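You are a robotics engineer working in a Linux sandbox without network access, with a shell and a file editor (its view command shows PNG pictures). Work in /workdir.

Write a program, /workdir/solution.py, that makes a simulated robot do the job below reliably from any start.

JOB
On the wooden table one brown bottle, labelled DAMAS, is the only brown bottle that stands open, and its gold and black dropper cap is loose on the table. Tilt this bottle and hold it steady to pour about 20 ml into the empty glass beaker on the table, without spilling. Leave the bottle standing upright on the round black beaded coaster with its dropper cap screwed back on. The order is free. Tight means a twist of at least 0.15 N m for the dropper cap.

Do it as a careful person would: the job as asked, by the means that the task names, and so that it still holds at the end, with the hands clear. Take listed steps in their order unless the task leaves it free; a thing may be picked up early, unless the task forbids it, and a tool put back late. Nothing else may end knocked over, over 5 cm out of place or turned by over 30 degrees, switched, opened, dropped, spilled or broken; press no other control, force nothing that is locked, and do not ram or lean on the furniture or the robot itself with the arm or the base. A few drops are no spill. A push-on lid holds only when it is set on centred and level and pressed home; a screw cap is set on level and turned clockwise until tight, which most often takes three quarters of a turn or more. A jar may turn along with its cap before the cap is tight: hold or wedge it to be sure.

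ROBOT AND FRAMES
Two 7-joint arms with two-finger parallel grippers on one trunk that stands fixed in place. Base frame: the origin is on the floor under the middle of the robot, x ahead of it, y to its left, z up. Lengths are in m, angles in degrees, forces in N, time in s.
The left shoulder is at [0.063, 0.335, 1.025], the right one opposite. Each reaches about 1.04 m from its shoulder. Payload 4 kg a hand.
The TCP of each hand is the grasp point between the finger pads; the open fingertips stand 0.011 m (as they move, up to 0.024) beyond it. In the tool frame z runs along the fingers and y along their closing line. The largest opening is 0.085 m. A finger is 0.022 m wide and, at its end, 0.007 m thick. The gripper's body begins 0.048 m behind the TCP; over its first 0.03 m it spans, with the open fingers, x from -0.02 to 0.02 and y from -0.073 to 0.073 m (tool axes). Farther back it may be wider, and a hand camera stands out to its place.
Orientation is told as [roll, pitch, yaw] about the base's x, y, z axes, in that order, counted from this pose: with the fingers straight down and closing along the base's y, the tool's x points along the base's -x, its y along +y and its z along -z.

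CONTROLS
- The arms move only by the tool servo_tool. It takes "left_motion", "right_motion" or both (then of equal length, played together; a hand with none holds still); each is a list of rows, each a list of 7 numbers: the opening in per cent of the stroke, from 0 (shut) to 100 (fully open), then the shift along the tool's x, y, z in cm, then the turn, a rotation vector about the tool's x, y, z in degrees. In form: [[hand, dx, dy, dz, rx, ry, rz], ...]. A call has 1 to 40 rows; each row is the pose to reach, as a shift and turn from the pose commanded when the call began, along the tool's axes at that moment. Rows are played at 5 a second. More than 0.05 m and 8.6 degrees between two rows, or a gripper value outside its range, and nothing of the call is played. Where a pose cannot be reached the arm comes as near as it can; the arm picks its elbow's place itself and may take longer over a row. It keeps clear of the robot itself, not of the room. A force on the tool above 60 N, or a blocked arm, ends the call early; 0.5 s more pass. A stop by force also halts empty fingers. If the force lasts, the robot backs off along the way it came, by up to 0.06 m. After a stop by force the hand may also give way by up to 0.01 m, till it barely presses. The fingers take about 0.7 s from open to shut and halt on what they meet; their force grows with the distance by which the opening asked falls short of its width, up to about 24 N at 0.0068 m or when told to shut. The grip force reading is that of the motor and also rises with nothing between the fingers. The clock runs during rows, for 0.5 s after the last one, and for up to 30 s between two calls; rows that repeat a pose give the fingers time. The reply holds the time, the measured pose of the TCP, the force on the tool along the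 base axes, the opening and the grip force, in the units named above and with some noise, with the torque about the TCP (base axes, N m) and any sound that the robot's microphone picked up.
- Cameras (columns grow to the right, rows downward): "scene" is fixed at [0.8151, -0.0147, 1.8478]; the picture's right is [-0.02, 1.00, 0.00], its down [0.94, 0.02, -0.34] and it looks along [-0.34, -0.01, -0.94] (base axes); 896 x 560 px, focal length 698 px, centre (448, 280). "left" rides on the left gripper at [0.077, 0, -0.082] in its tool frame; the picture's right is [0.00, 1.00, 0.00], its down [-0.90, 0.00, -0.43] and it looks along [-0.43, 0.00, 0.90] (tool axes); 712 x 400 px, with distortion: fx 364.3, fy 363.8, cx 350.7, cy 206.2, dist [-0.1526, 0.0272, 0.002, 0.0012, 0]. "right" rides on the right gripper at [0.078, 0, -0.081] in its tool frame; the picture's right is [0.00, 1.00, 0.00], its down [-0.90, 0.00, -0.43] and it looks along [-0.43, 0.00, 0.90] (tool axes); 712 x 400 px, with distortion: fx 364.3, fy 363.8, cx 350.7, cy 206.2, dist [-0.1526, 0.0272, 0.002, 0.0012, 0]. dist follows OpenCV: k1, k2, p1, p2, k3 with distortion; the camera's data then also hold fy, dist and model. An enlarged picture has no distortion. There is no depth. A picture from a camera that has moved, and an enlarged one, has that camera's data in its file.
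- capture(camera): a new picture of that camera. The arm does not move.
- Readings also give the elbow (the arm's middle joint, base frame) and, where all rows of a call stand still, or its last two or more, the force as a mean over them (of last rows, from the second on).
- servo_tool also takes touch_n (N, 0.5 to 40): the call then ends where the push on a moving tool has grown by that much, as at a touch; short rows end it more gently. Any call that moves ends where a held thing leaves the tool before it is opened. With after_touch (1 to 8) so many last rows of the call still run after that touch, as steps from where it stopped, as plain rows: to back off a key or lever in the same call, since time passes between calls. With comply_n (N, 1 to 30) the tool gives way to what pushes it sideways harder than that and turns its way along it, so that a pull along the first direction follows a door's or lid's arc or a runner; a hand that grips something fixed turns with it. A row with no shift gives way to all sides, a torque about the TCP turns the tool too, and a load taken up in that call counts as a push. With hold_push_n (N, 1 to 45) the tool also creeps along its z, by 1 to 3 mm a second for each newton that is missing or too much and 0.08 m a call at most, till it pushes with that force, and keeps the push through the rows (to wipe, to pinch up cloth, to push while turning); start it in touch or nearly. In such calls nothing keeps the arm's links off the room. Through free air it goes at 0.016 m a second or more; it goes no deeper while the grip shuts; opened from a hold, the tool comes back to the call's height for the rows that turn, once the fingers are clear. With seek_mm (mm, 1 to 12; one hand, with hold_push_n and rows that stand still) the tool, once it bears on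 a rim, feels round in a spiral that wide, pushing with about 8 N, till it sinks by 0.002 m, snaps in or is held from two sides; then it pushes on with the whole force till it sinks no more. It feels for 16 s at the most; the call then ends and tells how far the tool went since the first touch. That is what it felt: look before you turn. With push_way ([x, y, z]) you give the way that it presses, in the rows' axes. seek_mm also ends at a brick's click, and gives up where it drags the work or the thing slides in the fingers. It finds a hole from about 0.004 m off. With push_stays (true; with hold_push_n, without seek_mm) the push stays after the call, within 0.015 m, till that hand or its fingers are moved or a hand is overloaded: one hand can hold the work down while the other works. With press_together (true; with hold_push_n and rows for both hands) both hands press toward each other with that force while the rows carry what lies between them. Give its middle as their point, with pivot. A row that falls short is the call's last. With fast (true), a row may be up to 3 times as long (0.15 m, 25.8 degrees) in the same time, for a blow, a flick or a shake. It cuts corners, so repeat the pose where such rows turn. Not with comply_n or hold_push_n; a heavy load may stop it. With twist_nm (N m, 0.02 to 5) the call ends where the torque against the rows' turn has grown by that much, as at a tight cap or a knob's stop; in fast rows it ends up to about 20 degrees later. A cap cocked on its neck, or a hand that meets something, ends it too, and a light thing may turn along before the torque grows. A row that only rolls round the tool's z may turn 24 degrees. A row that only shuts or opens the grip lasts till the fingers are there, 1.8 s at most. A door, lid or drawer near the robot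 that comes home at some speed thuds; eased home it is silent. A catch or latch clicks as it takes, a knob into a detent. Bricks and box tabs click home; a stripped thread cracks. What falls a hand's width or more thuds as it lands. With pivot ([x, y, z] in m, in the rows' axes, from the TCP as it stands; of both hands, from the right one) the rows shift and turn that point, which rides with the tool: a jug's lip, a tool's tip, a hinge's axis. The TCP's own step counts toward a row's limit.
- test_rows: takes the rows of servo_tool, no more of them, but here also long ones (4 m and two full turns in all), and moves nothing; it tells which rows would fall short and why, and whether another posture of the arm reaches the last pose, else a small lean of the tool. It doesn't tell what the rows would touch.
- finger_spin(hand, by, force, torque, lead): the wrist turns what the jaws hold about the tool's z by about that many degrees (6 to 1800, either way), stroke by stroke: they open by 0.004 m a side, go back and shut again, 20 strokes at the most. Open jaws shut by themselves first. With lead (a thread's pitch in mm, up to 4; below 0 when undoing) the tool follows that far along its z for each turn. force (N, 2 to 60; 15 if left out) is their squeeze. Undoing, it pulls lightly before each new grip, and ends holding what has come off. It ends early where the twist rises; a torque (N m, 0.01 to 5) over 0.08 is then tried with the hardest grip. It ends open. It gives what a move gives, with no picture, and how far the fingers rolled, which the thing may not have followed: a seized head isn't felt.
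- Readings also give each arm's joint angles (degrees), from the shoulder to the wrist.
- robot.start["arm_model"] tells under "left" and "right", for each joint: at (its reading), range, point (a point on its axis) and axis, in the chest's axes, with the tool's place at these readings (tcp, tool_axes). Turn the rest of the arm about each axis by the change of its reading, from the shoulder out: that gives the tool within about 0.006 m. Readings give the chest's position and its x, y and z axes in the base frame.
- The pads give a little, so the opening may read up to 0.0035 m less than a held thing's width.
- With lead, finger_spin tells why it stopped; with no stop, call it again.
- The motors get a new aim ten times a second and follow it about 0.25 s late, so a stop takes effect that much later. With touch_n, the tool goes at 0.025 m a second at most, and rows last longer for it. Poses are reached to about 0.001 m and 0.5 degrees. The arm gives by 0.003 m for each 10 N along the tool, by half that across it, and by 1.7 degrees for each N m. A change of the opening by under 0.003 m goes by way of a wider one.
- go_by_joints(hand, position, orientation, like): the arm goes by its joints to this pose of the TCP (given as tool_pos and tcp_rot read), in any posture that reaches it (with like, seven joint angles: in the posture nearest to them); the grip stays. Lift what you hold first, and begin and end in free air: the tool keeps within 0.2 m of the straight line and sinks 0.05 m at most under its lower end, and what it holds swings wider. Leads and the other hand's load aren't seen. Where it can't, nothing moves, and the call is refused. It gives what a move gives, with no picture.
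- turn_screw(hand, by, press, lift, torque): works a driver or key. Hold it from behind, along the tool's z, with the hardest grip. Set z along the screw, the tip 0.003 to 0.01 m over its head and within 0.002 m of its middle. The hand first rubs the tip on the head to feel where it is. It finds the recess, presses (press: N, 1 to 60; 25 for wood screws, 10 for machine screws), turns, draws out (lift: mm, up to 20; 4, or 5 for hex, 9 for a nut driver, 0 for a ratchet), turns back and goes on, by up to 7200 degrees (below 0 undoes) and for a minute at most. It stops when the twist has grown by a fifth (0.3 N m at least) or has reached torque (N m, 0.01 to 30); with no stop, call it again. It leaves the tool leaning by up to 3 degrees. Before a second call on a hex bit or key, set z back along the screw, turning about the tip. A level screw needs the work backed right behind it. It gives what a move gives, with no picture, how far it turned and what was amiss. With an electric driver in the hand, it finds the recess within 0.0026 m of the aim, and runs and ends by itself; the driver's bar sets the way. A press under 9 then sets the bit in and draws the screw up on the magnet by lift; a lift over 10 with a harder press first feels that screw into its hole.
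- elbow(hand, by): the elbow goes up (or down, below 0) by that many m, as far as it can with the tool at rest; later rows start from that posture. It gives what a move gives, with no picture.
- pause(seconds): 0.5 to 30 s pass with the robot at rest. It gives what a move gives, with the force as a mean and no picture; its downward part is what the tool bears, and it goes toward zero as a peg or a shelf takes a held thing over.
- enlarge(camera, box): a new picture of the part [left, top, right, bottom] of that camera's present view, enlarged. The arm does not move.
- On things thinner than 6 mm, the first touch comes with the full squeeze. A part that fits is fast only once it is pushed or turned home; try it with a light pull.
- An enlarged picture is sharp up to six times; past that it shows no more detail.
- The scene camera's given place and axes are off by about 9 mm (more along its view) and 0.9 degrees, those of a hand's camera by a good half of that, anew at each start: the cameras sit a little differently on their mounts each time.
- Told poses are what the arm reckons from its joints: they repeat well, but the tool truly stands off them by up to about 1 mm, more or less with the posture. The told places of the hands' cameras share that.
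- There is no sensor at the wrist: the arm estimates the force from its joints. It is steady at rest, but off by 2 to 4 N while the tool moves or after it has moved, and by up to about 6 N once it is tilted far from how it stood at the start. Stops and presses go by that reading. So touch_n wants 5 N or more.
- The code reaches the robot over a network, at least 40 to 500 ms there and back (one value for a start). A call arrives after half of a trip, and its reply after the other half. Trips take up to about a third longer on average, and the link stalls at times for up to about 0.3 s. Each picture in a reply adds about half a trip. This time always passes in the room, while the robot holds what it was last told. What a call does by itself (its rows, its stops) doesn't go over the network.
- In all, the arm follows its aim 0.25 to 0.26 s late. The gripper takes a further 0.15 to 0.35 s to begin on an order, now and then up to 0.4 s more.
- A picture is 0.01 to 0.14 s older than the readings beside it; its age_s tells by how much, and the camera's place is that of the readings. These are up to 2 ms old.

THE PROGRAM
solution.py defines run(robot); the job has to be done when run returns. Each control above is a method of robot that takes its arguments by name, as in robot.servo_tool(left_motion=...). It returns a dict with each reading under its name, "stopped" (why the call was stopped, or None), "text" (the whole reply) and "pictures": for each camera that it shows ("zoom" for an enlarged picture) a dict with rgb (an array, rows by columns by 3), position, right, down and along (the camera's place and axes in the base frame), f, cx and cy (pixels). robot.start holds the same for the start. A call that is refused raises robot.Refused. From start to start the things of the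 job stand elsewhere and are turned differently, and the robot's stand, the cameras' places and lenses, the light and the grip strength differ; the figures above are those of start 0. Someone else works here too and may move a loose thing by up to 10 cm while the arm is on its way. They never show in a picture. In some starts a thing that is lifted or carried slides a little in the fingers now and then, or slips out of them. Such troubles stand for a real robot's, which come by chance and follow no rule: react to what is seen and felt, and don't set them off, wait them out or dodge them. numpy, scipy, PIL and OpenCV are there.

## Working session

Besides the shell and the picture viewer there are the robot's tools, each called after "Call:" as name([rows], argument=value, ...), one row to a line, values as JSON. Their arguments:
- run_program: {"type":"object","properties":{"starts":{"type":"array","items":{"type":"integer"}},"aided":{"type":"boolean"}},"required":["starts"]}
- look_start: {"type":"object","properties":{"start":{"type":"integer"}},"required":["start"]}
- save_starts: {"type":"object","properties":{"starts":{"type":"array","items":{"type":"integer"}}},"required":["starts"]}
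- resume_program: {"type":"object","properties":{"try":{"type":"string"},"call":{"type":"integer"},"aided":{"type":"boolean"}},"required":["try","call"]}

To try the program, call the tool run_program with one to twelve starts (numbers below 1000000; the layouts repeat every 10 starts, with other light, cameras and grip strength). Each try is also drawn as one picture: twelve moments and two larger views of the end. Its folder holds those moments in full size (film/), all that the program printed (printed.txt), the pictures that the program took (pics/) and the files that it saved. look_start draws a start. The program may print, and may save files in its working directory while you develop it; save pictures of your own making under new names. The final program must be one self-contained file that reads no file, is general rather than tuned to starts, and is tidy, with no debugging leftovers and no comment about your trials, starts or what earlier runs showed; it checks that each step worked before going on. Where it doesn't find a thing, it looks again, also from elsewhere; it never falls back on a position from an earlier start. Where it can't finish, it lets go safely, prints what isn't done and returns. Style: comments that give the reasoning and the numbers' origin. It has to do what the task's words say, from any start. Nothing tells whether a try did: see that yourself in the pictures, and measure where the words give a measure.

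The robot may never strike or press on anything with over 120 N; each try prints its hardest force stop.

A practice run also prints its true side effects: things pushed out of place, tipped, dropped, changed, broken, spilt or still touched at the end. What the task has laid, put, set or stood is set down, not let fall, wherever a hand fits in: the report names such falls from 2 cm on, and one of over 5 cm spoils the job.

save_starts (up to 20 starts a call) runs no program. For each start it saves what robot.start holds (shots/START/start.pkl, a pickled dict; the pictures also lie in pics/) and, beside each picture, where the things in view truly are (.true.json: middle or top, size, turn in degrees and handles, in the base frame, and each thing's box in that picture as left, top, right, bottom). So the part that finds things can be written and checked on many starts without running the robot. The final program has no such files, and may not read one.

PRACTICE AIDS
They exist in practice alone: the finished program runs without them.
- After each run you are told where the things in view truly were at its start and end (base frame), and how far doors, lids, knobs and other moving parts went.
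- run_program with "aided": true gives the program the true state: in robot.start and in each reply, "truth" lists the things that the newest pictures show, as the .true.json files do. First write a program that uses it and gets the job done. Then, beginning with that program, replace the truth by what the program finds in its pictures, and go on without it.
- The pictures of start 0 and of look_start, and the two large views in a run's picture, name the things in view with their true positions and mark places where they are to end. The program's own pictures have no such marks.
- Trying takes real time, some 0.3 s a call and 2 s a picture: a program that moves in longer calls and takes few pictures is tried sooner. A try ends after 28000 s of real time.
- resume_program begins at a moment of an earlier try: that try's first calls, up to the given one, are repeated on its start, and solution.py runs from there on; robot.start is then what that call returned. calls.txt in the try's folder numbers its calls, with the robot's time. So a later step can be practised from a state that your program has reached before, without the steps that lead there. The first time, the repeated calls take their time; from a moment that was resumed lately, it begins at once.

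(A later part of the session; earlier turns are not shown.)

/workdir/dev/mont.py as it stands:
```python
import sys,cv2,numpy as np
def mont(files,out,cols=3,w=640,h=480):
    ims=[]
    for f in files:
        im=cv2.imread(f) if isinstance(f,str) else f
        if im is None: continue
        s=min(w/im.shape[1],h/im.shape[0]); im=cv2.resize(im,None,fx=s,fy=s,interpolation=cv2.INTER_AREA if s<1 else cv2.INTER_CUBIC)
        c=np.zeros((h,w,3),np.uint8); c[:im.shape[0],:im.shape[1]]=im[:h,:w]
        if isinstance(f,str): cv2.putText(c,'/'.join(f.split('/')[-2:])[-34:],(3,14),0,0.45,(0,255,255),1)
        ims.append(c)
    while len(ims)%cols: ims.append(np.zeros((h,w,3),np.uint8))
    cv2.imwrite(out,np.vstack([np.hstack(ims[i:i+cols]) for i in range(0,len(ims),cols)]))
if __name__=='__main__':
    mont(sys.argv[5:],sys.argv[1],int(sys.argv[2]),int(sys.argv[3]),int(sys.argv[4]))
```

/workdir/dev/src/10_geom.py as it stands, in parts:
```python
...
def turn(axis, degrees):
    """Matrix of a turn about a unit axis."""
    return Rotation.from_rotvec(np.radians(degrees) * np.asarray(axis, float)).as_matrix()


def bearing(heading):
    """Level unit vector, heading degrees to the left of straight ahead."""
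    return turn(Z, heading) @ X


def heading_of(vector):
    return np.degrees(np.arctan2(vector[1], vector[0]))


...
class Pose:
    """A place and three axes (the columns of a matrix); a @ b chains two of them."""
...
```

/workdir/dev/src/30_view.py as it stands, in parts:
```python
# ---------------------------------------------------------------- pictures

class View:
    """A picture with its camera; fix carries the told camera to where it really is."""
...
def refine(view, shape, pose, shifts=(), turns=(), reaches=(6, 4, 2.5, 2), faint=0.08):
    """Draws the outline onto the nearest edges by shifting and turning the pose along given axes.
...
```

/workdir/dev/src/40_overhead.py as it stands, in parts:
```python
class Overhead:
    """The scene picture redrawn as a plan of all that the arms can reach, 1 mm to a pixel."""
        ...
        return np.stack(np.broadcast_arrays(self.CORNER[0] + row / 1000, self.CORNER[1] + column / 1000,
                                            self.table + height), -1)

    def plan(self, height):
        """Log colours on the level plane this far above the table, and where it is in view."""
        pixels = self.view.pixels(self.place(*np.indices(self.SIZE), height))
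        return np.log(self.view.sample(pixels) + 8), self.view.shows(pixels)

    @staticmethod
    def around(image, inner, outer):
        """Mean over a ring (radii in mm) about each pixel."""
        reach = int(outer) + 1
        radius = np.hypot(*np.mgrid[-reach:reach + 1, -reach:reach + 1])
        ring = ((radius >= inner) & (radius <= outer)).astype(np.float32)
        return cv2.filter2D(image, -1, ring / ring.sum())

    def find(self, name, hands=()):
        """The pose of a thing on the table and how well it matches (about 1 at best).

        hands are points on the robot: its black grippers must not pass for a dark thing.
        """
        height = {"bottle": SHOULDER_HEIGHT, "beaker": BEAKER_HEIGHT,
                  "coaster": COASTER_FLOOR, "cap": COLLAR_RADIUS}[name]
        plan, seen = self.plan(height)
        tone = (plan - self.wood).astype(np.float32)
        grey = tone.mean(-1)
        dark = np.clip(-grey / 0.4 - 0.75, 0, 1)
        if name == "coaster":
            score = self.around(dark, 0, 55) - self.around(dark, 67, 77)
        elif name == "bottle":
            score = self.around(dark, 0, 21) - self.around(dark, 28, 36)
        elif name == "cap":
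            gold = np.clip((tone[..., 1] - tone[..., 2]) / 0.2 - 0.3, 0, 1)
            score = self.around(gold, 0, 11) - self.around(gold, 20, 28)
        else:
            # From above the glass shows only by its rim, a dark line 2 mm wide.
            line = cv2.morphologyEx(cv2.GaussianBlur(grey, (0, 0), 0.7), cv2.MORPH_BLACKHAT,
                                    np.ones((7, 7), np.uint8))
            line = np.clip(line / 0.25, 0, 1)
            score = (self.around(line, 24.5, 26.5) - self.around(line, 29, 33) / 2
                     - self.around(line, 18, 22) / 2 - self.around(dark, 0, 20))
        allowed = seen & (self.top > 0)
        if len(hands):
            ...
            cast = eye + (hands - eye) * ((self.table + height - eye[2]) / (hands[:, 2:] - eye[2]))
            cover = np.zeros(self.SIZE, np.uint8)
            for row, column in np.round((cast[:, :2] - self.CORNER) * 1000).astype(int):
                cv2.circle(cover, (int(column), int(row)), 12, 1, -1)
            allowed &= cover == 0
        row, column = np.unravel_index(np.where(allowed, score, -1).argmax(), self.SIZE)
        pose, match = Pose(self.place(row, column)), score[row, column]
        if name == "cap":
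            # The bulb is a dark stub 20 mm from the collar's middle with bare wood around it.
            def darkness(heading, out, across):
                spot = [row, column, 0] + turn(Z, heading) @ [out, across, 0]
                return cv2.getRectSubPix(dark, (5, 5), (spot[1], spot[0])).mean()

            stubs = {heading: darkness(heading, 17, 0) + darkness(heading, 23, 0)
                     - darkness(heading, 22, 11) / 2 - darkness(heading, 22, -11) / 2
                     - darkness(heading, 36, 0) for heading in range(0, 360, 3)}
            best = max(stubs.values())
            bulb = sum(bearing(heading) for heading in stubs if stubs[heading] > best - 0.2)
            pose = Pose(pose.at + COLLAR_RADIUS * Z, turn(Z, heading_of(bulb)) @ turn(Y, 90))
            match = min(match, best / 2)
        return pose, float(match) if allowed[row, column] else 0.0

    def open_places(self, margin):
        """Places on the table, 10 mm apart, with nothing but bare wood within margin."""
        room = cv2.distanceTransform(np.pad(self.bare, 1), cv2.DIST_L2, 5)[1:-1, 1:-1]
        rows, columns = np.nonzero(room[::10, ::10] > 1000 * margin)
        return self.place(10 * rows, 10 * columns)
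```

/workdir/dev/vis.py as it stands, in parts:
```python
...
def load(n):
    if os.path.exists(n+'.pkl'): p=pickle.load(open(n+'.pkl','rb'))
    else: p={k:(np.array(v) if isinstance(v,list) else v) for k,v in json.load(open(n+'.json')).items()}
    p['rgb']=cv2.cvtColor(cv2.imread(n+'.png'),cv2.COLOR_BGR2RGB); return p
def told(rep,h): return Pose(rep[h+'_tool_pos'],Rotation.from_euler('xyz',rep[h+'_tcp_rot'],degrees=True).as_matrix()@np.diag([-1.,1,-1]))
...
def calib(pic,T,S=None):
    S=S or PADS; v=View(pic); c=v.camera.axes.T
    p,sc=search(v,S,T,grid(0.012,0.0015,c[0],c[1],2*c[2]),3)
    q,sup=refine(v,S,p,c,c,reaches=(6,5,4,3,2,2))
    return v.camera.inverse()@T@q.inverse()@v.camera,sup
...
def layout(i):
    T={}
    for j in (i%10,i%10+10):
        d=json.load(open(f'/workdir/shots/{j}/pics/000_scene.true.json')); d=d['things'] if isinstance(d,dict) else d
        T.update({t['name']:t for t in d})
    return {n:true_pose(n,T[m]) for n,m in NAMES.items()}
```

```bash
cd /workdir; cut -c1-300 runs/003_start0/printed.txt | head -50; cut -c1-900 runs/009_start0/printed.txt | head -50
```

```text
jump left True [ 17.  20.   1. 121.  12. -41.  -8.]
jump right True [-21.  27.  10. 127.  75. -88. -26.]
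[-2.3, 0.7, 0.5]
time_s: 28.8
left_tool_pos: [0.7703, 0.0501, 1.0048]
left_tcp_rot: [0.0, 79.9, 155.0]
left_wrist_force: [-2.2, 1.7, -0.2]
left_mean force: [-2.35, 1.23, 0.46]
left_ft_torque: [0.08, -0.03, 0.02]
left_width: 0.0445
left_grip_force: 23.7
left_joint angles: [19.5, 44.3, 0.7, 103.9, 8.0, -48.4, -4.8]
left_elbow: [0.3391, 0.237, 1.326]
right_tool_pos: [0.5799, -0.2566, 1.0156]
right_tcp_rot: [131.1, 89.8, -4.1]
right_wrist_force: [2.3, -4.3, -2.6]
right_mean force: [2.04, -4.15, -2.52]
right_ft_torque: [0.4, -0.27, 0.43]
right_width: 0.0851
right_grip_force: 0.0
right_joint angles: [-21.5, 44.2, 6.0, 128.6, 70.3, -91.6, -8.2]
right_elbow: [0.3311, -0.4429, 1.326]
left joints allow a turn about the tool's z of: [340.0, -340.0]
chest position: [-0.0, 0.0, 1.0249]
chest axes: [[1.0, 0.0, 0.0], [0.0, 1.0, 0.0], [0.0, 0.0, 1.0]]
[-2.5, 1.5, -0.3]
[-2.6, 0.4, -2.2] [0.08, -0.17, 0.15]
[-2.6, 0.1, -2.2] [0.1, -0.18, 0.16]
[-2.3, 0.1, -2.0] [0.12, -0.14, 0.19]
54 53.3 [-3.3, 1.4, -1.4] [0.07, 0.01, 0.17] [{'name': 'dropper bottle', 'centre': [0.706, -0.101, 1.027], 'size': [0.048, 0.048, 0.127], 'yaw': -77.0, 'tilt': 54, 'foot_top_z': [0.964, 1.09]}, {'name': 'glass beaker', 'centre': [0.662, -0.189, 0.977], 'size': [0.054, 0.054, 0.073], 'yaw': -168.0, '
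56 57.0 [-3.0, 0.3, -1.8] [0.1, -0.05, 0.22] [{'name': 'dropper bottle', 'centre': [0.706, -0.1, 1.029], 'size': [0.048, 0.048, 0.127], 'yaw': -76.0, 'tilt': 56, 'foot_top_z': [0.967, 1.09]}, {'name': 'glass beaker', 'centre': [0.662, -0.189, 0.977], 'size': [0.054, 0.054, 0.073], 'yaw': -168.0, 'ti
58 60.8 [-2.4, -0.1, -1.3] [0.01, 0.05, 0.24] [{'name': 'dropper bottle', 'centre': [0.706, -0.1, 1.028], 'size': [0.048, 0.048, 0.127], 'yaw': -74.0, 'tilt': 58, 'foot_top_z': [0.967, 1.089]}, {'name': 'glass beaker', 'centre': [0.662, -0.189, 0.977], 'size': [0.054, 0.054, 0.073], 'yaw': -168.0, '
60 64.6 [-3.7, 1.3, -2.9] [0.0, -0.23, 0.16] [{'name': 'dropper bottle', 'centre': [0.707, -0.099, 1.028], 'size': [0.048, 0.048, 0.127], 'yaw': -72.0, 'tilt': 60, 'foot_top_z': [0.969, 1.088]}, {'name': 'glass beaker', 'centre': [0.662, -0.189, 0.977], 'size': [0.054, 0.054, 0.073], 'yaw': -168.0, 
62 68.2 [-2.5, 1.5, -2.4] [-0.01, -0.11, 0.04] [{'name': 'dropper bottle', 'centre': [0.707, -0.098, 1.029], 'size': [0.048, 0.048, 0.127], 'yaw': -71.0, 'tilt': 62, 'foot_top_z': [0.971, 1.087]}, {'name': 'glass beaker', 'centre': [0.662, -0.189, 0.977], 'size': [0.054, 0.054, 0.073], 'yaw': -168.0
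64 72.1 [-3.0, 1.3, -1.8] [0.06, 0.0, 0.06] [{'name': 'dropper bottle', 'centre': [0.707, -0.097, 1.029], 'size': [0.048, 0.048, 0.127], 'yaw': -68.0, 'tilt': 64, 'foot_top_z': [0.973, 1.086]}, {'name': 'glass beaker', 'centre': [0.662, -0.189, 0.977], 'size': [0.054, 0.054, 0.073], 'yaw': -168.0, '
66 75.7 [-2.8, 1.0, -1.8] [0.06, -0.04, 0.08] [{'name': 'dropper bottle', 'centre': [0.707, -0.097, 1.029], 'size': [0.048, 0.048, 0.127], 'yaw': -67.0, 'tilt': 66, 'foot_top_z': [0.974, 1.084]}, {'name': 'glass beaker', 'centre': [0.662, -0.189, 0.977], 'size': [0.054, 0.054, 0.073], 'yaw': -168.0,
68 79.5 [-2.5, 1.6, -2.7] [-0.08, -0.25, 0.0] [{'name': 'dropper bottle', 'centre': [0.708, -0.097, 1.03], 'size': [0.048, 0.048, 0.127], 'yaw': -64.0, 'tilt': 68, 'foot_top_z': [0.977, 1.083]}, {'name': 'glass beaker', 'centre': [0.662, -0.189, 0.977], 'size': [0.054, 0.054, 0.073], 'yaw': -168.0, 
70 83.1 [-3.5, 1.6, -1.8] [0.02, -0.1, 0.0] [{'name': 'dropper bottle', 'centre': [0.708, -0.096, 1.03], 'size': [0.048, 0.048, 0.127], 'yaw': -62.0, 'tilt': 70, 'foot_top_z': [0.978, 1.082]}, {'name': 'glass beaker', 'centre': [0.662, -0.189, 0.977], 'size': [0.054, 0.054, 0.073], 'yaw': -168.0, 't
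72 86.9 [-2.4, 1.0, -2.3] [-0.05, -0.21, 0.12] [{'name': 'dropper bottle', 'centre': [0.708, -0.095, 1.033], 'size': [0.048, 0.048, 0.127], 'yaw': -60.0, 'tilt': 72, 'foot_top_z': [0.983, 1.083]}, {'name': 'glass beaker', 'centre': [0.662, -0.189, 0.977], 'size': [0.054, 0.054, 0.073], 'yaw': -168.0
74 90.7 [-2.6, 1.5, -2.7] [0.09, -0.23, 0.03] [{'name': 'dropper bottle', 'centre': [0.708, -0.095, 1.034], 'size': [0.048, 0.048, 0.127], 'yaw': -56.0, 'tilt': 74, 'foot_top_z': [0.986, 1.082]}, {'name': 'glass beaker', 'centre': [0.662, -0.189, 0.977], 'size': [0.054, 0.054, 0.073], 'yaw': -168.0,
76 94.5 [-3.1, 1.9, -2.7] [0.08, -0.19, -0.09] [{'name': 'dropper bottle', 'centre': [0.709, -0.095, 1.037], 'size': [0.048, 0.048, 0.127], 'yaw': -53.0, 'tilt': 76, 'foot_top_z': [0.991, 1.083]}, {'name': 'glass beaker', 'centre': [0.662, -0.189, 0.977], 'size': [0.054, 0.054, 0.073], 'yaw': -168.0
78 98.3 [-2.2, 1.5, -1.4] [0.21, 0.0, -0.07] [{'name': 'dropper bottle', 'centre': [0.708, -0.095, 1.039], 'size': [0.048, 0.048, 0.127], 'yaw': -50.0, 'tilt': 78, 'foot_top_z': [0.994, 1.083]}, {'name': 'glass beaker', 'centre': [0.662, -0.189, 0.977], 'size': [0.054, 0.054, 0.073], 'yaw': -168.0, 
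80 102.1 [-3.6, 0.8, -2.9] [0.11, -0.12, 0.1] [{'name': 'dropper bottle', 'centre': [0.708, -0.094, 1.041], 'size': [0.048, 0.048, 0.127], 'yaw': -45.0, 'tilt': 80, 'foot_top_z': [0.999, 1.084]}, {'name': 'glass beaker', 'centre': [0.662, -0.189, 0.977], 'size': [0.054, 0.054, 0.073], 'yaw': -168.0,
82 105.7 [-3.3, 0.2, -2.7] [-0.03, -0.17, 0.27] [{'name': 'dropper bottle', 'centre': [0.709, -0.095, 1.044], 'size': [0.048, 0.048, 0.127], 'yaw': -43.0, 'tilt': 82, 'foot_top_z': [1.003, 1.084]}, {'name': 'glass beaker', 'centre': [0.662, -0.189, 0.977], 'size': [0.054, 0.054, 0.073], 'yaw': -168.
84 109.5 [-4.2, -0.1, -1.7] [0.16, -0.14, 0.26] [{'name': 'dropper bottle', 'centre': [0.708, -0.095, 1.045], 'size': [0.048, 0.048, 0.127], 'yaw': -38.0, 'tilt': 84, 'foot_top_z': [1.007, 1.084]}, {'name': 'glass beaker', 'centre': [0.662, -0.189, 0.977], 'size': [0.054, 0.054, 0.073], 'yaw': -168.
86 113.1 [-4.1, 1.9, -1.8] [0.1, -0.07, -0.04] [{'name': 'dropper bottle', 'centre': [0.709, -0.095, 1.048], 'size': [0.048, 0.048, 0.127], 'yaw': -34.0, 'tilt': 86, 'foot_top_z': [1.012, 1.084]}, {'name': 'glass beaker', 'centre': [0.662, -0.189, 0.977], 'size': [0.054, 0.054, 0.073], 'yaw': -168.0
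88 116.9 [-2.3, 1.8, -2.2] [0.11, -0.16, -0.01] [{'name': 'dropper bottle', 'centre': [0.708, -0.095, 1.05], 'size': [0.048, 0.048, 0.127], 'yaw': -30.0, 'tilt': 88, 'foot_top_z': [1.016, 1.084]}, {'name': 'glass beaker', 'centre': [0.662, -0.189, 0.977], 'size': [0.054, 0.054, 0.073], 'yaw': -168.0
90 120.7 [-1.7, 0.1, -1.7] [0.15, -0.08, 0.2] [{'name': 'dropper bottle', 'centre': [0.707, -0.096, 1.053], 'size': [0.048, 0.048, 0.127], 'yaw': -25.0, 'tilt': 90, 'foot_top_z': [1.021, 1.084]}, {'name': 'glass beaker', 'centre': [0.662, -0.189, 0.977], 'size': [0.054, 0.054, 0.073], 'yaw': -168.0,
[ -42.29380852   49.47485913 -107.29014664   68.23522728   57.18871386
  113.          171.        ] False
time_s: 123.1
left_tool_pos: [0.5311, 0.3793, 1.1595]
left_tcp_rot: [0.0, 0.1, -35.1]
left_wrist_force: [-2.4, 0.5, -1.1]
left_ft_torque: [0.08, -0.4, 0.12]
left_width: 0.0602
left_grip_force: 0.1
left_joint angles: [-30.6, 30.0, -51.5, 55.3, -156.1, -103.9, 24.2]
left_elbow: [0.2329, 0.442, 1.3918]
right_tool_pos: [0.6412, 0.2994, 1.0047]
right_tcp_rot: [-0.7, 81.9, -126.1]
right_wrist_force: [1.2, -4.4, -1.7]
right_ft_torque: [0.41, -0.13, 0.22]
right_width: 0.0464
right_grip_force: 23.4
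right_joint angles: [38.0, 53.9, -9.0, 82.9, 16.3, -38.0, -4.2]
right_elbow: [0.331, -0.125, 1.2729]
chest position: [-0.0, 0.0, 1.0249]
chest axes: [[1.0, 0.0, 0.0], [0.0, 1.0, 0.0], [0.0, 0.0, 1.0]]
[-7.4, 46.6, -45.5, 29.4, -146.3, -110.6, 20.5] [0.6411, 0.299, 1.1207]
128.3 [('dropper bottle', [0.641, 0.299, 1.004], -90.0, 0), ('dropper cap', [0.641, 0.299, 1.028], 56.0, 0)] 0.0291 [-1.4, 0.0, 1.0] [0.11, -0.26, -0.04]
time_s: 169.7
left_tool_pos: [0.6412, 0.2992, 1.0755]
left_tcp_rot: [0.1, -0.1, -43.7]
left_wrist_force: [-0.8, -0.2, -0.7]
left_mean force: [-1.05, 0.13, -0.51]
left_ft_torque: [0.12, -0.14, 0.03]
left_width: 0.0442
left_grip_force: 0.1
left_joint angles: [-13.9, 47.5, -55.4, 42.3, -141.5, -102.5, 23.0]
left_elbow: [0.3559, 0.412, 1.3132]
right_tool_pos: [0.6413, 0.2993, 1.0047]
right_tcp_rot: [-0.5, 81.9, -126.0]
right_wrist_force: [1.3, -4.1, -1.9]
right_mean force: [1.22, -4.18, -1.82]
right_ft_torque: [0.31, -0.2, 0.24]
right_width: 0.0464
right_grip_force: 23.0
right_joint angles: [38.0, 53.9, -9.0, 82.8, 16.3, -38.0, -4.2]
right_elbow: [0.331, -0.125, 1.2729]
chest position: [-0.0, 0.0, 1.0249]
chest axes: [[1.0, 0.0, 0.0], [0.0, 1.0, 0.0], [0.0, 0.0, 1.0]]
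fingers rolled: 357.0
strokes: 5
stopped: the twist at the wrist rose to the torque asked for
169.7 [('dropper bottle', [0.642, 0.299, 1.003], -90.0, 0), ('dropper cap', [0.642, 0.299, 1.025], 65.0, 0)]
[{'name': 'dropper bottle', 'centre': [0.642, 0.299, 1.003], 'size': [0.048, 0.048, 0.127], 'yaw': -90.0, 'tilt': 0, 'foot_top_z': [0.94, 1.067]}, {'name': 'glass beaker', 'centre': [0.679, -0.158, 0.977], 'size': [0.054, 0.054, 0.073], 'yaw': -172.0, 'tilt': 0, 'foot_top_z': [0.94, 1.013]}, {'name': 'beaded black coaster', 'centre': [0.601, -0.026, 0.951], 'size': [0.125, 0.125, 0.021], 'yaw': 81.0, 'tilt': 0, 'foot_top_z': [0.94, 0.961]}, {'name': 'dropper cap', 'centre': [0.642, 0.299, 1.025], 'size': [0.029, 0.029, 0.131], 'yaw': 65.0, 'tilt': 0, 'foot_top_z': [0.959, 1.09]}, {'name': 'long plastic pipette', 'centre': [0.775, 0.296, 0.947], 'size': [0.02, 0.02, 0.299], 'yaw': -177.0, 'tilt': 89, 'foot_top_z': [0.93, 0.963]}, {'name': 'short plastic pipette', 'centre': [0.8, 0.231, 0.945], 'size': [0.013, 0.013, 0.156], 'yaw': 178.0, 'tilt': 88, 'foot_top_z': [0.934, 0.956]}, {'name':
```

```bash
cd /workdir/runs/005_start0; python3 ../../dev/mont.py /tmp/w/a.png 3 640 360 r50.png p80_0.png p84_3.png p86_0.png p86_1.png p86_3.png p88_0.png p88_3.png p90_0.png p90_3.png q.png end1.png
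```

```text
(no output)
```

View /tmp/w/a.png

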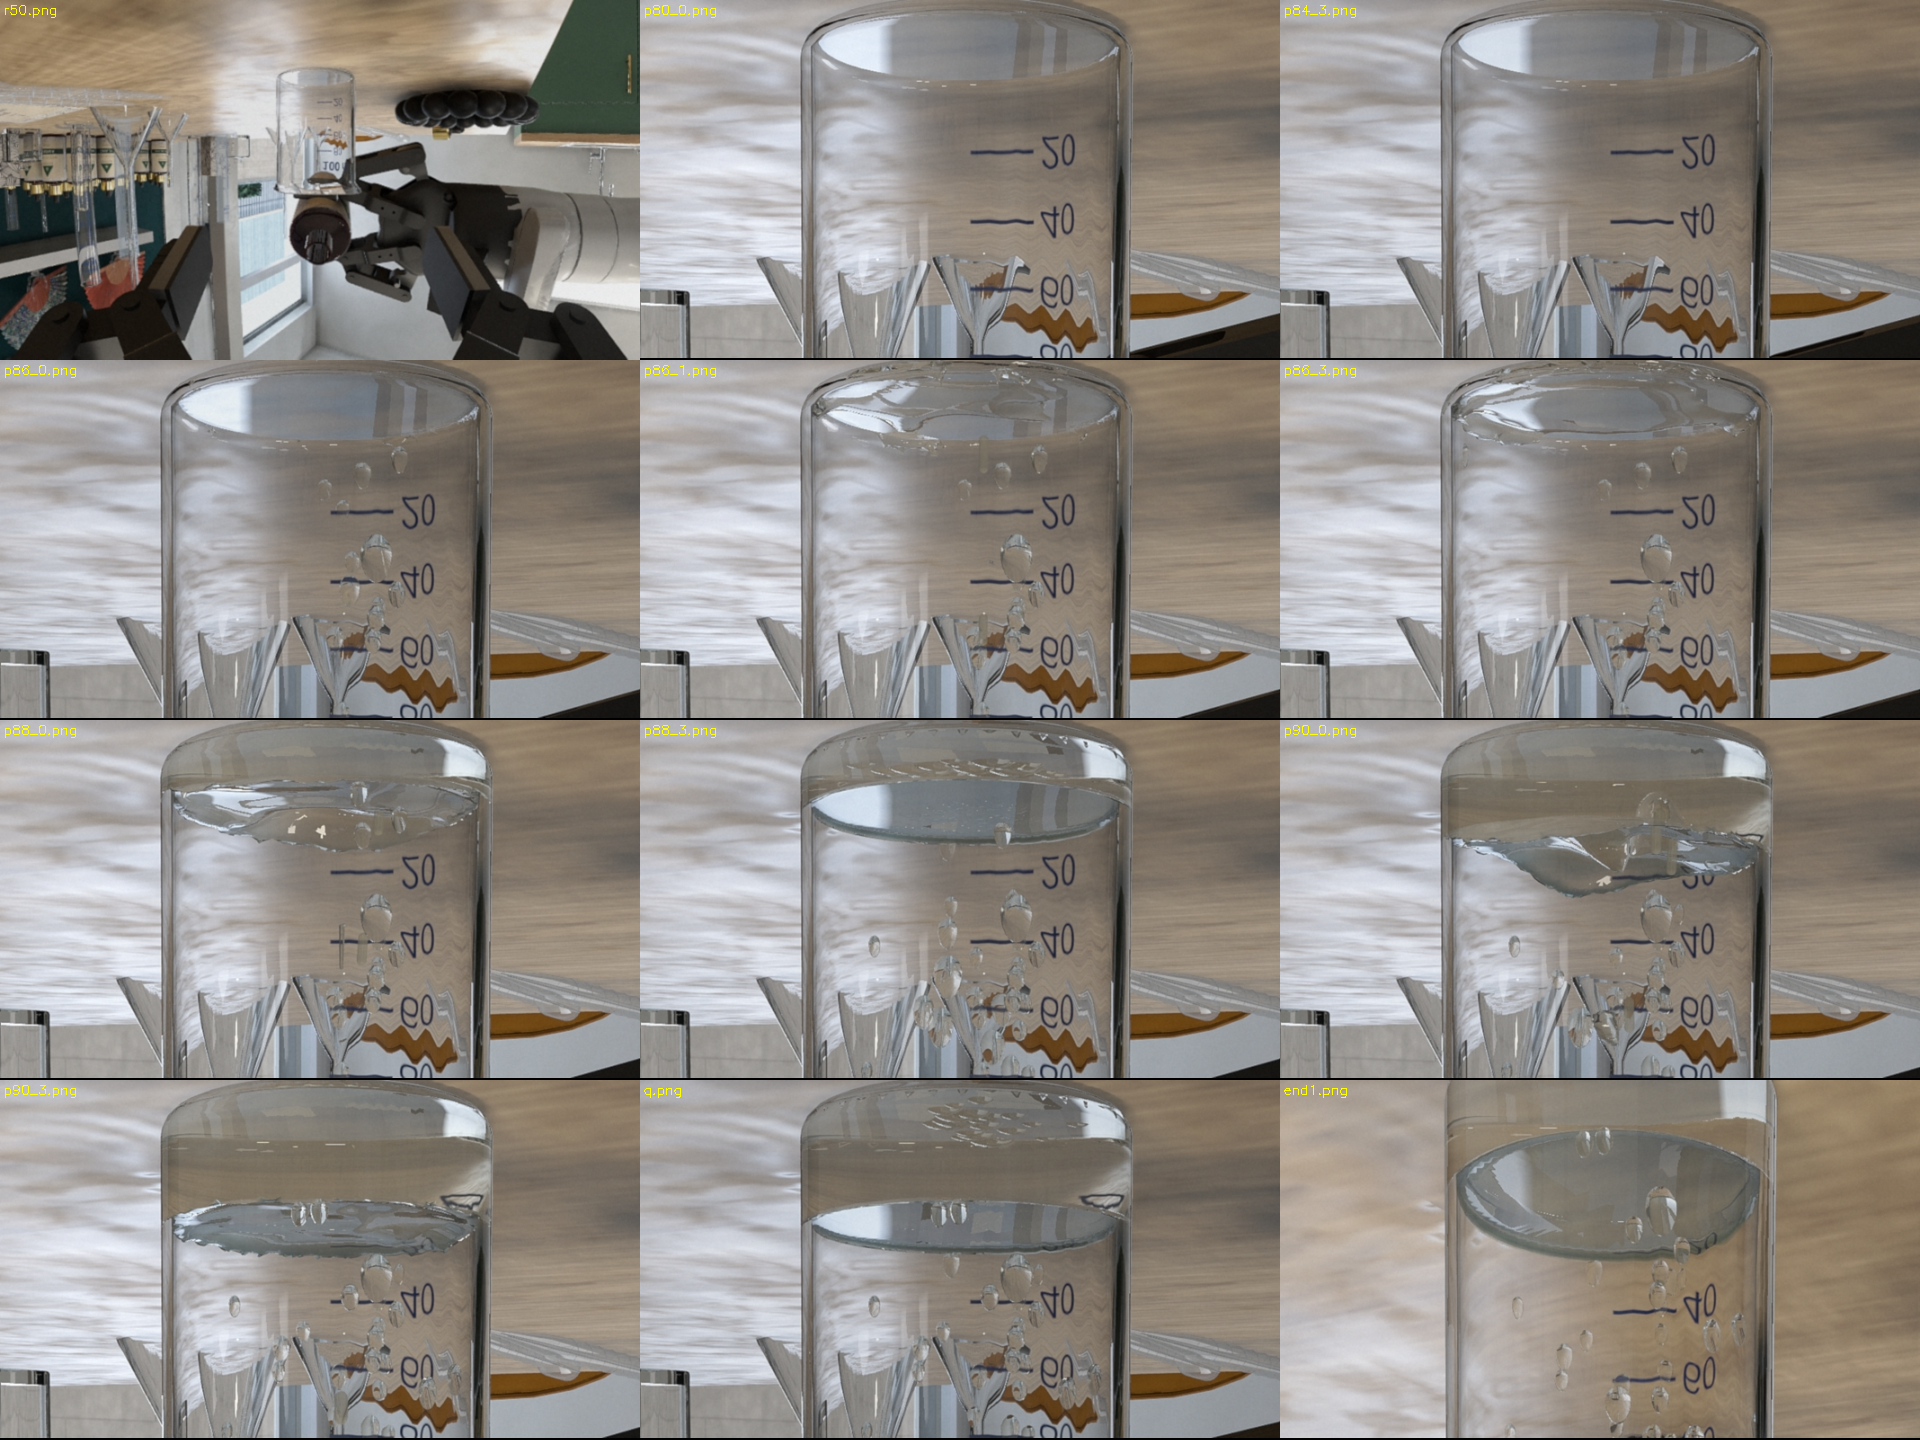

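```bash
cd /workdir; cat > /tmp/w/t1.py <<'E'
exec(open('/workdir/dev/vis.py').read())
ims=[]
for i in range(20):
    st=pickle.load(open(f'shots/{i}/start.pkl','rb')); L=layout(i)
    o=Overhead(View(st['pictures']['scene']),0.94)
    b,_=o.find('bottle'); c,_=o.find('coaster')
    off=((b.at-L['bottle'].at)+(c.at-L['coaster'].at))/2
    plan,seen=o.plan(0.0145); r,k=np.round((L['cap'].at+off)[:2]*1000-o.CORNER*1000).astype(int)
    tone=plan-o.wood; grey=tone.mean(-1); dark=np.clip(-grey/0.4-0.75,0,1); gold=np.clip((tone[...,1]-tone[...,2])/0.2-0.3,0,1)
    s=np.s_[r-45:r+45,k-45:k+45]
    a=np.hstack([np.exp(plan[s])[...,::-1]-8,np.dstack([dark[s]*255,gold[s]*255,0*dark[s]])]).clip(0,255).astype(np.uint8)
    ims.append(cv2.resize(a,None,fx=2,fy=2)); print(i,heading_of(L['cap'].axes[:,2]))
cv2.imwrite('/tmp/w/a.png',np.vstack([np.hstack(ims[i:i+5]) for i in range(0,20,5)]))
E
python3 /tmp/w/t1.py
```

```text
0 180.0
1 180.0
2 180.0
3 180.0
4 180.0
5 180.0
6 180.0
7 180.0
8 180.0
9 180.0
10 180.0
11 180.0
12 180.0
13 180.0
14 180.0
15 180.0
16 180.0
17 180.0
18 180.0
19 180.0
```

View /tmp/w/a.png

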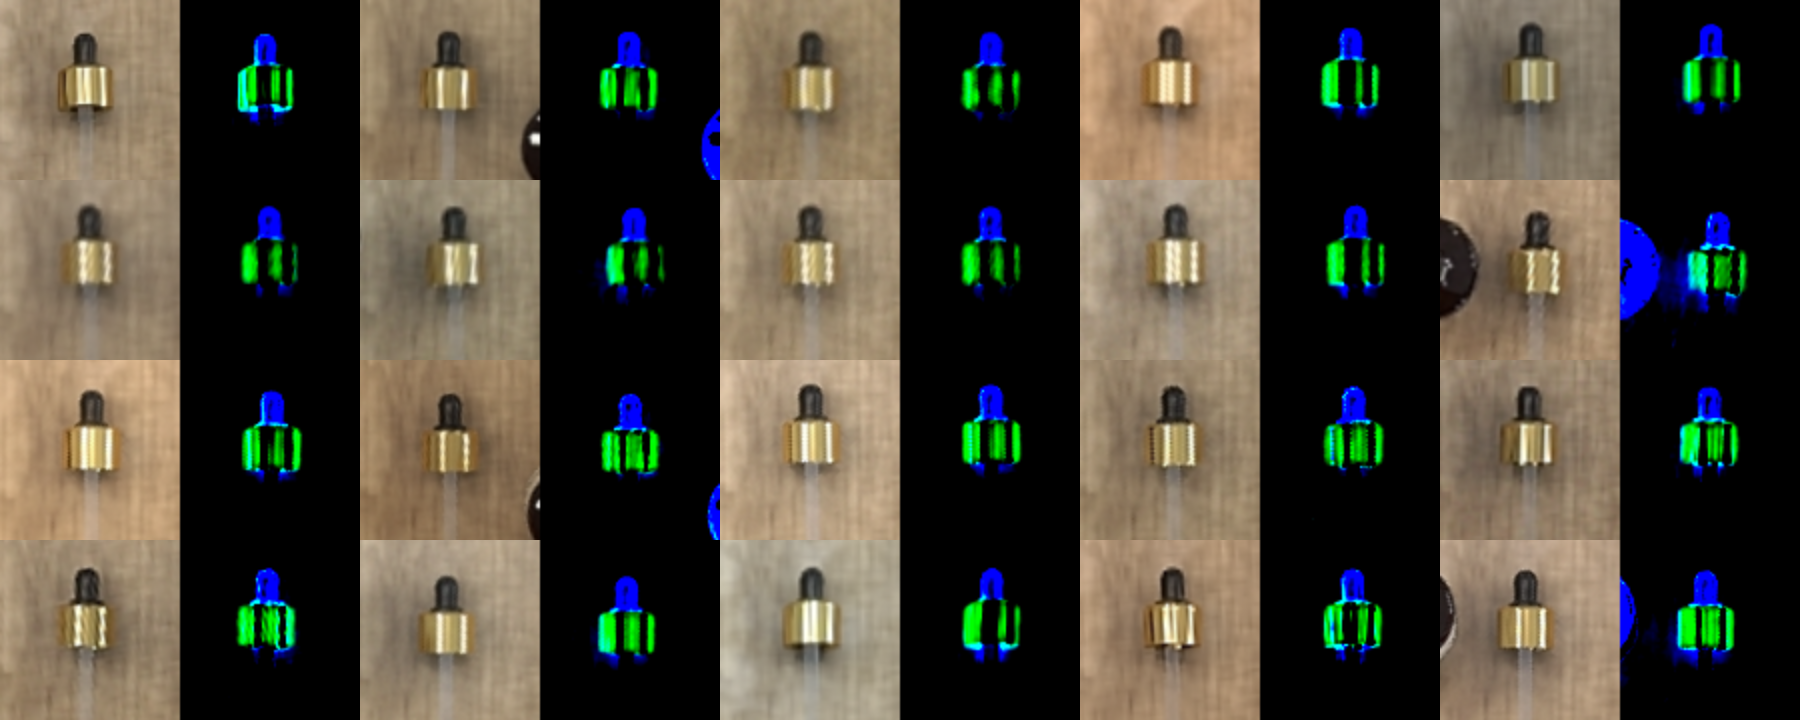

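```bash
cd /workdir; python3 - <<'E'
s=open('dev/src/40_overhead.py').read()
s=s.replace('''            gold = np.clip((tone[..., 1] - tone[..., 2]) / 0.2 - 0.3, 0, 1)
            score = self.around(gold, 0, 11) - self.around(gold, 20, 28)
''','''            # The collar is gold with pale streaks, and the bulb a dark blob 20 mm from its middle.
            gold = np.clip((tone[..., 1] - tone[..., 2]) / 0.12 - 0.5, 0, 1)
            gold = cv2.morphologyEx(gold, cv2.MORPH_CLOSE, np.ones((11, 11), np.uint8))
            bulb = self.around(dark, 0, 7) - self.around(dark, 11, 17)
            score = np.minimum(self.around(gold, 0, 15) - self.around(gold, 20, 28),
                               cv2.dilate(bulb, self.ring(17, 23)))
''')
a=s.index('            # The bulb is a dark stub 20'); b=s.index('        return pose, float(match)')
s=s[:a]+'''            heading = max(range(0, 360, 3), key=lambda heading: cv2.getRectSubPix(
                bulb, (1, 1), tuple(([row, column] + 20 * bearing(heading)[:2])[::-1]))[0, 0])
            pose = Pose(pose.at + COLLAR_RADIUS * Z, turn(Z, heading) @ turn(Y, 90))
'''+s[b:]
s=s.replace('''    @staticmethod
    def around(image, inner, outer):
        """Mean over a ring (radii in mm) about each pixel."""
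        reach = int(outer) + 1
        radius = np.hypot(*np.mgrid[-reach:reach + 1, -reach:reach + 1])
        ring = ((radius >= inner) & (radius <= outer)).astype(np.float32)
        return cv2.filter2D(image, -1, ring / ring.sum())
''','''    @staticmethod
    def ring(inner, outer):
        reach = int(outer) + 1
        radius = np.hypot(*np.mgrid[-reach:reach + 1, -reach:reach + 1])
        return ((radius >= inner) & (radius <= outer)).astype(np.uint8)

    def around(self, image, inner, outer):
        """Mean over a ring (radii in mm) about each pixel."""
        ring = self.ring(inner, outer)
        return cv2.filter2D(image, -1, ring / ring.sum())
''')
open('dev/src/40_overhead.py','w').write(s)
E
cat > /tmp/w/t1.py <<'E'
exec(open('/workdir/dev/vis.py').read())
ims=[]
for i in range(20):
    st=pickle.load(open(f'shots/{i}/start.pkl','rb')); L=layout(i)
    v=View(st['pictures']['scene']); o=Overhead(v,0.94)
    b,_=o.find('bottle'); c,_=o.find('coaster')
    off=((b.at-L['bottle'].at)+(c.at-L['coaster'].at))/2
    p,m=o.find('cap'); q,s=refine(v,SHAPES['cap'],p,(X,Y),(Z,),reaches=(3,2,2))
    print(i,(p.at-off-L['cap'].at)*1000,round(heading_of(-p.axes[:,2])),round(m,2),(q.at-off-L['cap'].at)*1000,round(heading_of(-q.axes[:,2]),1),s)
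    T=told(st,'left'); fix,_=calib(st['pictures']['left'],T); ol=Overhead(View(st['pictures']['left'],fix),0.94)
    pl,seen=ol.plan(0); a=((np.exp(pl)-8)*seen[...,None]).clip(0,255).astype(np.uint8)[...,::-1].copy()
    for P,col in ((ol.open_places(0.04),(0,255,0)),(o.open_places(0.04)+0.004,(0,0,255))):
        for x in P: cv2.circle(a,(int(x[1]*1000+600),int(x[0]*1000-400)),2,col,-1)
    ims.append(cv2.resize(a,None,fx=0.4,fy=0.4,interpolation=cv2.INTER_AREA))
cv2.imwrite('/tmp/w/a.png',np.vstack([np.hstack(ims[i:i+4]) for i in range(0,20,4)]))
E
python3 /tmp/w/t1.py
```

```text
0 [-4.2 -4.  -0.5] -3 0.8 [-1.1668 -2.7574 -0.5   ] 0.8 [1.     0.2048 0.5561 0.2692]
1 [-1.2 -1.5 -0.5] 0 0.8 [-1.8418 -1.7002 -0.5   ] -0.3 [0.75   0.7211 0.4843 0.6254]
2 [-1.2  0.  -0.5] 0 0.77 [-1.2702 -0.1369 -0.5   ] 0.0 [0.9583 0.295  0.5485 0.3659]
3 [-6.2 -0.5 -0.5] -3 0.85 [-5.8521  0.2122 -0.5   ] -0.2 [0.5417 0.5082 0.4393 0.2196]
4 [-7.7 -0.5 -0.5] 0 0.77 [-5.8452 -0.1675 -0.5   ] 0.1 [0.7917 0.631  0.3036 0.3736]
5 [-3.7 -0.5 -0.5] 0 0.75 [-4.0041 -0.0963 -0.5   ] 1.0 [1.     0.2318 0.4887 0.3143]
6 [-2.7  1.5 -0.5] 0 0.76 [-3.0562  1.4236 -0.5   ] 0.8 [0.9167 0.2887 0.507  0.3185]
7 [-4.7 -0.  -0.5] 0 0.8 [-3.9372  0.0184 -0.5   ] 0.7 [0.7917 0.5846 0.441  0.4159]
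8 [-7.2  2.5 -0.5] 0 0.83 [-6.1609  2.955  -0.5   ] -0.1 [0.6667 0.4464 0.3507 0.302 ]
9 [-3.2  2.  -0.5] -3 0.82 [-1.2098  2.9744 -0.5   ] -1.0 [0.7917 0.6625 0.3911 0.4738]
10 [-2.7 -0.  -0.5] 0 0.87 [-1.5583  0.3782 -0.5   ] -0.2 [0.75   0.3635 0.3984 0.3932]
11 [-0.2 -0.  -0.5] 0 0.84 [-0.9866 -0.3974 -0.5   ] -0.1 [0.75   0.8643 0.3869 0.6344]
12 [-4.7 -0.5 -0.5] 0 0.82 [-4.7863 -0.2006 -0.5   ] 0.8 [0.75   0.6609 0.3436 0.4469]
13 [-5.2  1.  -0.5] 0 0.86 [-3.96    1.2555 -0.5   ] 0.1 [0.75   0.7453 0.6095 0.5827]
14 [-5.7 -5.  -0.5] -12 0.76 [-4.0313 -4.4387 -0.5   ] -10.1 [0.7917 0.4137 0.5571 0.0509]
15 [-5.2 -4.  -0.5] -6 0.81 [-3.5145 -2.3762 -0.5   ] -0.7 [0.7917 0.8436 0.496  0.4931]
16 [ 0.8 -1.5 -0.5] 0 0.83 [ 0.4231 -1.7474 -0.5   ] -0.6 [0.75   0.75   0.4903 0.4503]
17 [-6.2 -1.5 -0.5] -9 0.8 [-7.8144 -1.7357 -0.5   ] -8.5 [0.375  0.5006 0.375  0.0112]
18 [-5.7 -1.  -0.5] -6 0.8 [-2.5056 -0.7212 -0.5   ] -4.4 [0.9583 0.2674 0.2083 0.046 ]
19 [-1.2 -2.5 -0.5] 0 0.86 [-2.6971 -2.1783 -0.5   ] -0.3 [0.7917 0.7506 0.3431 0.5226]
```

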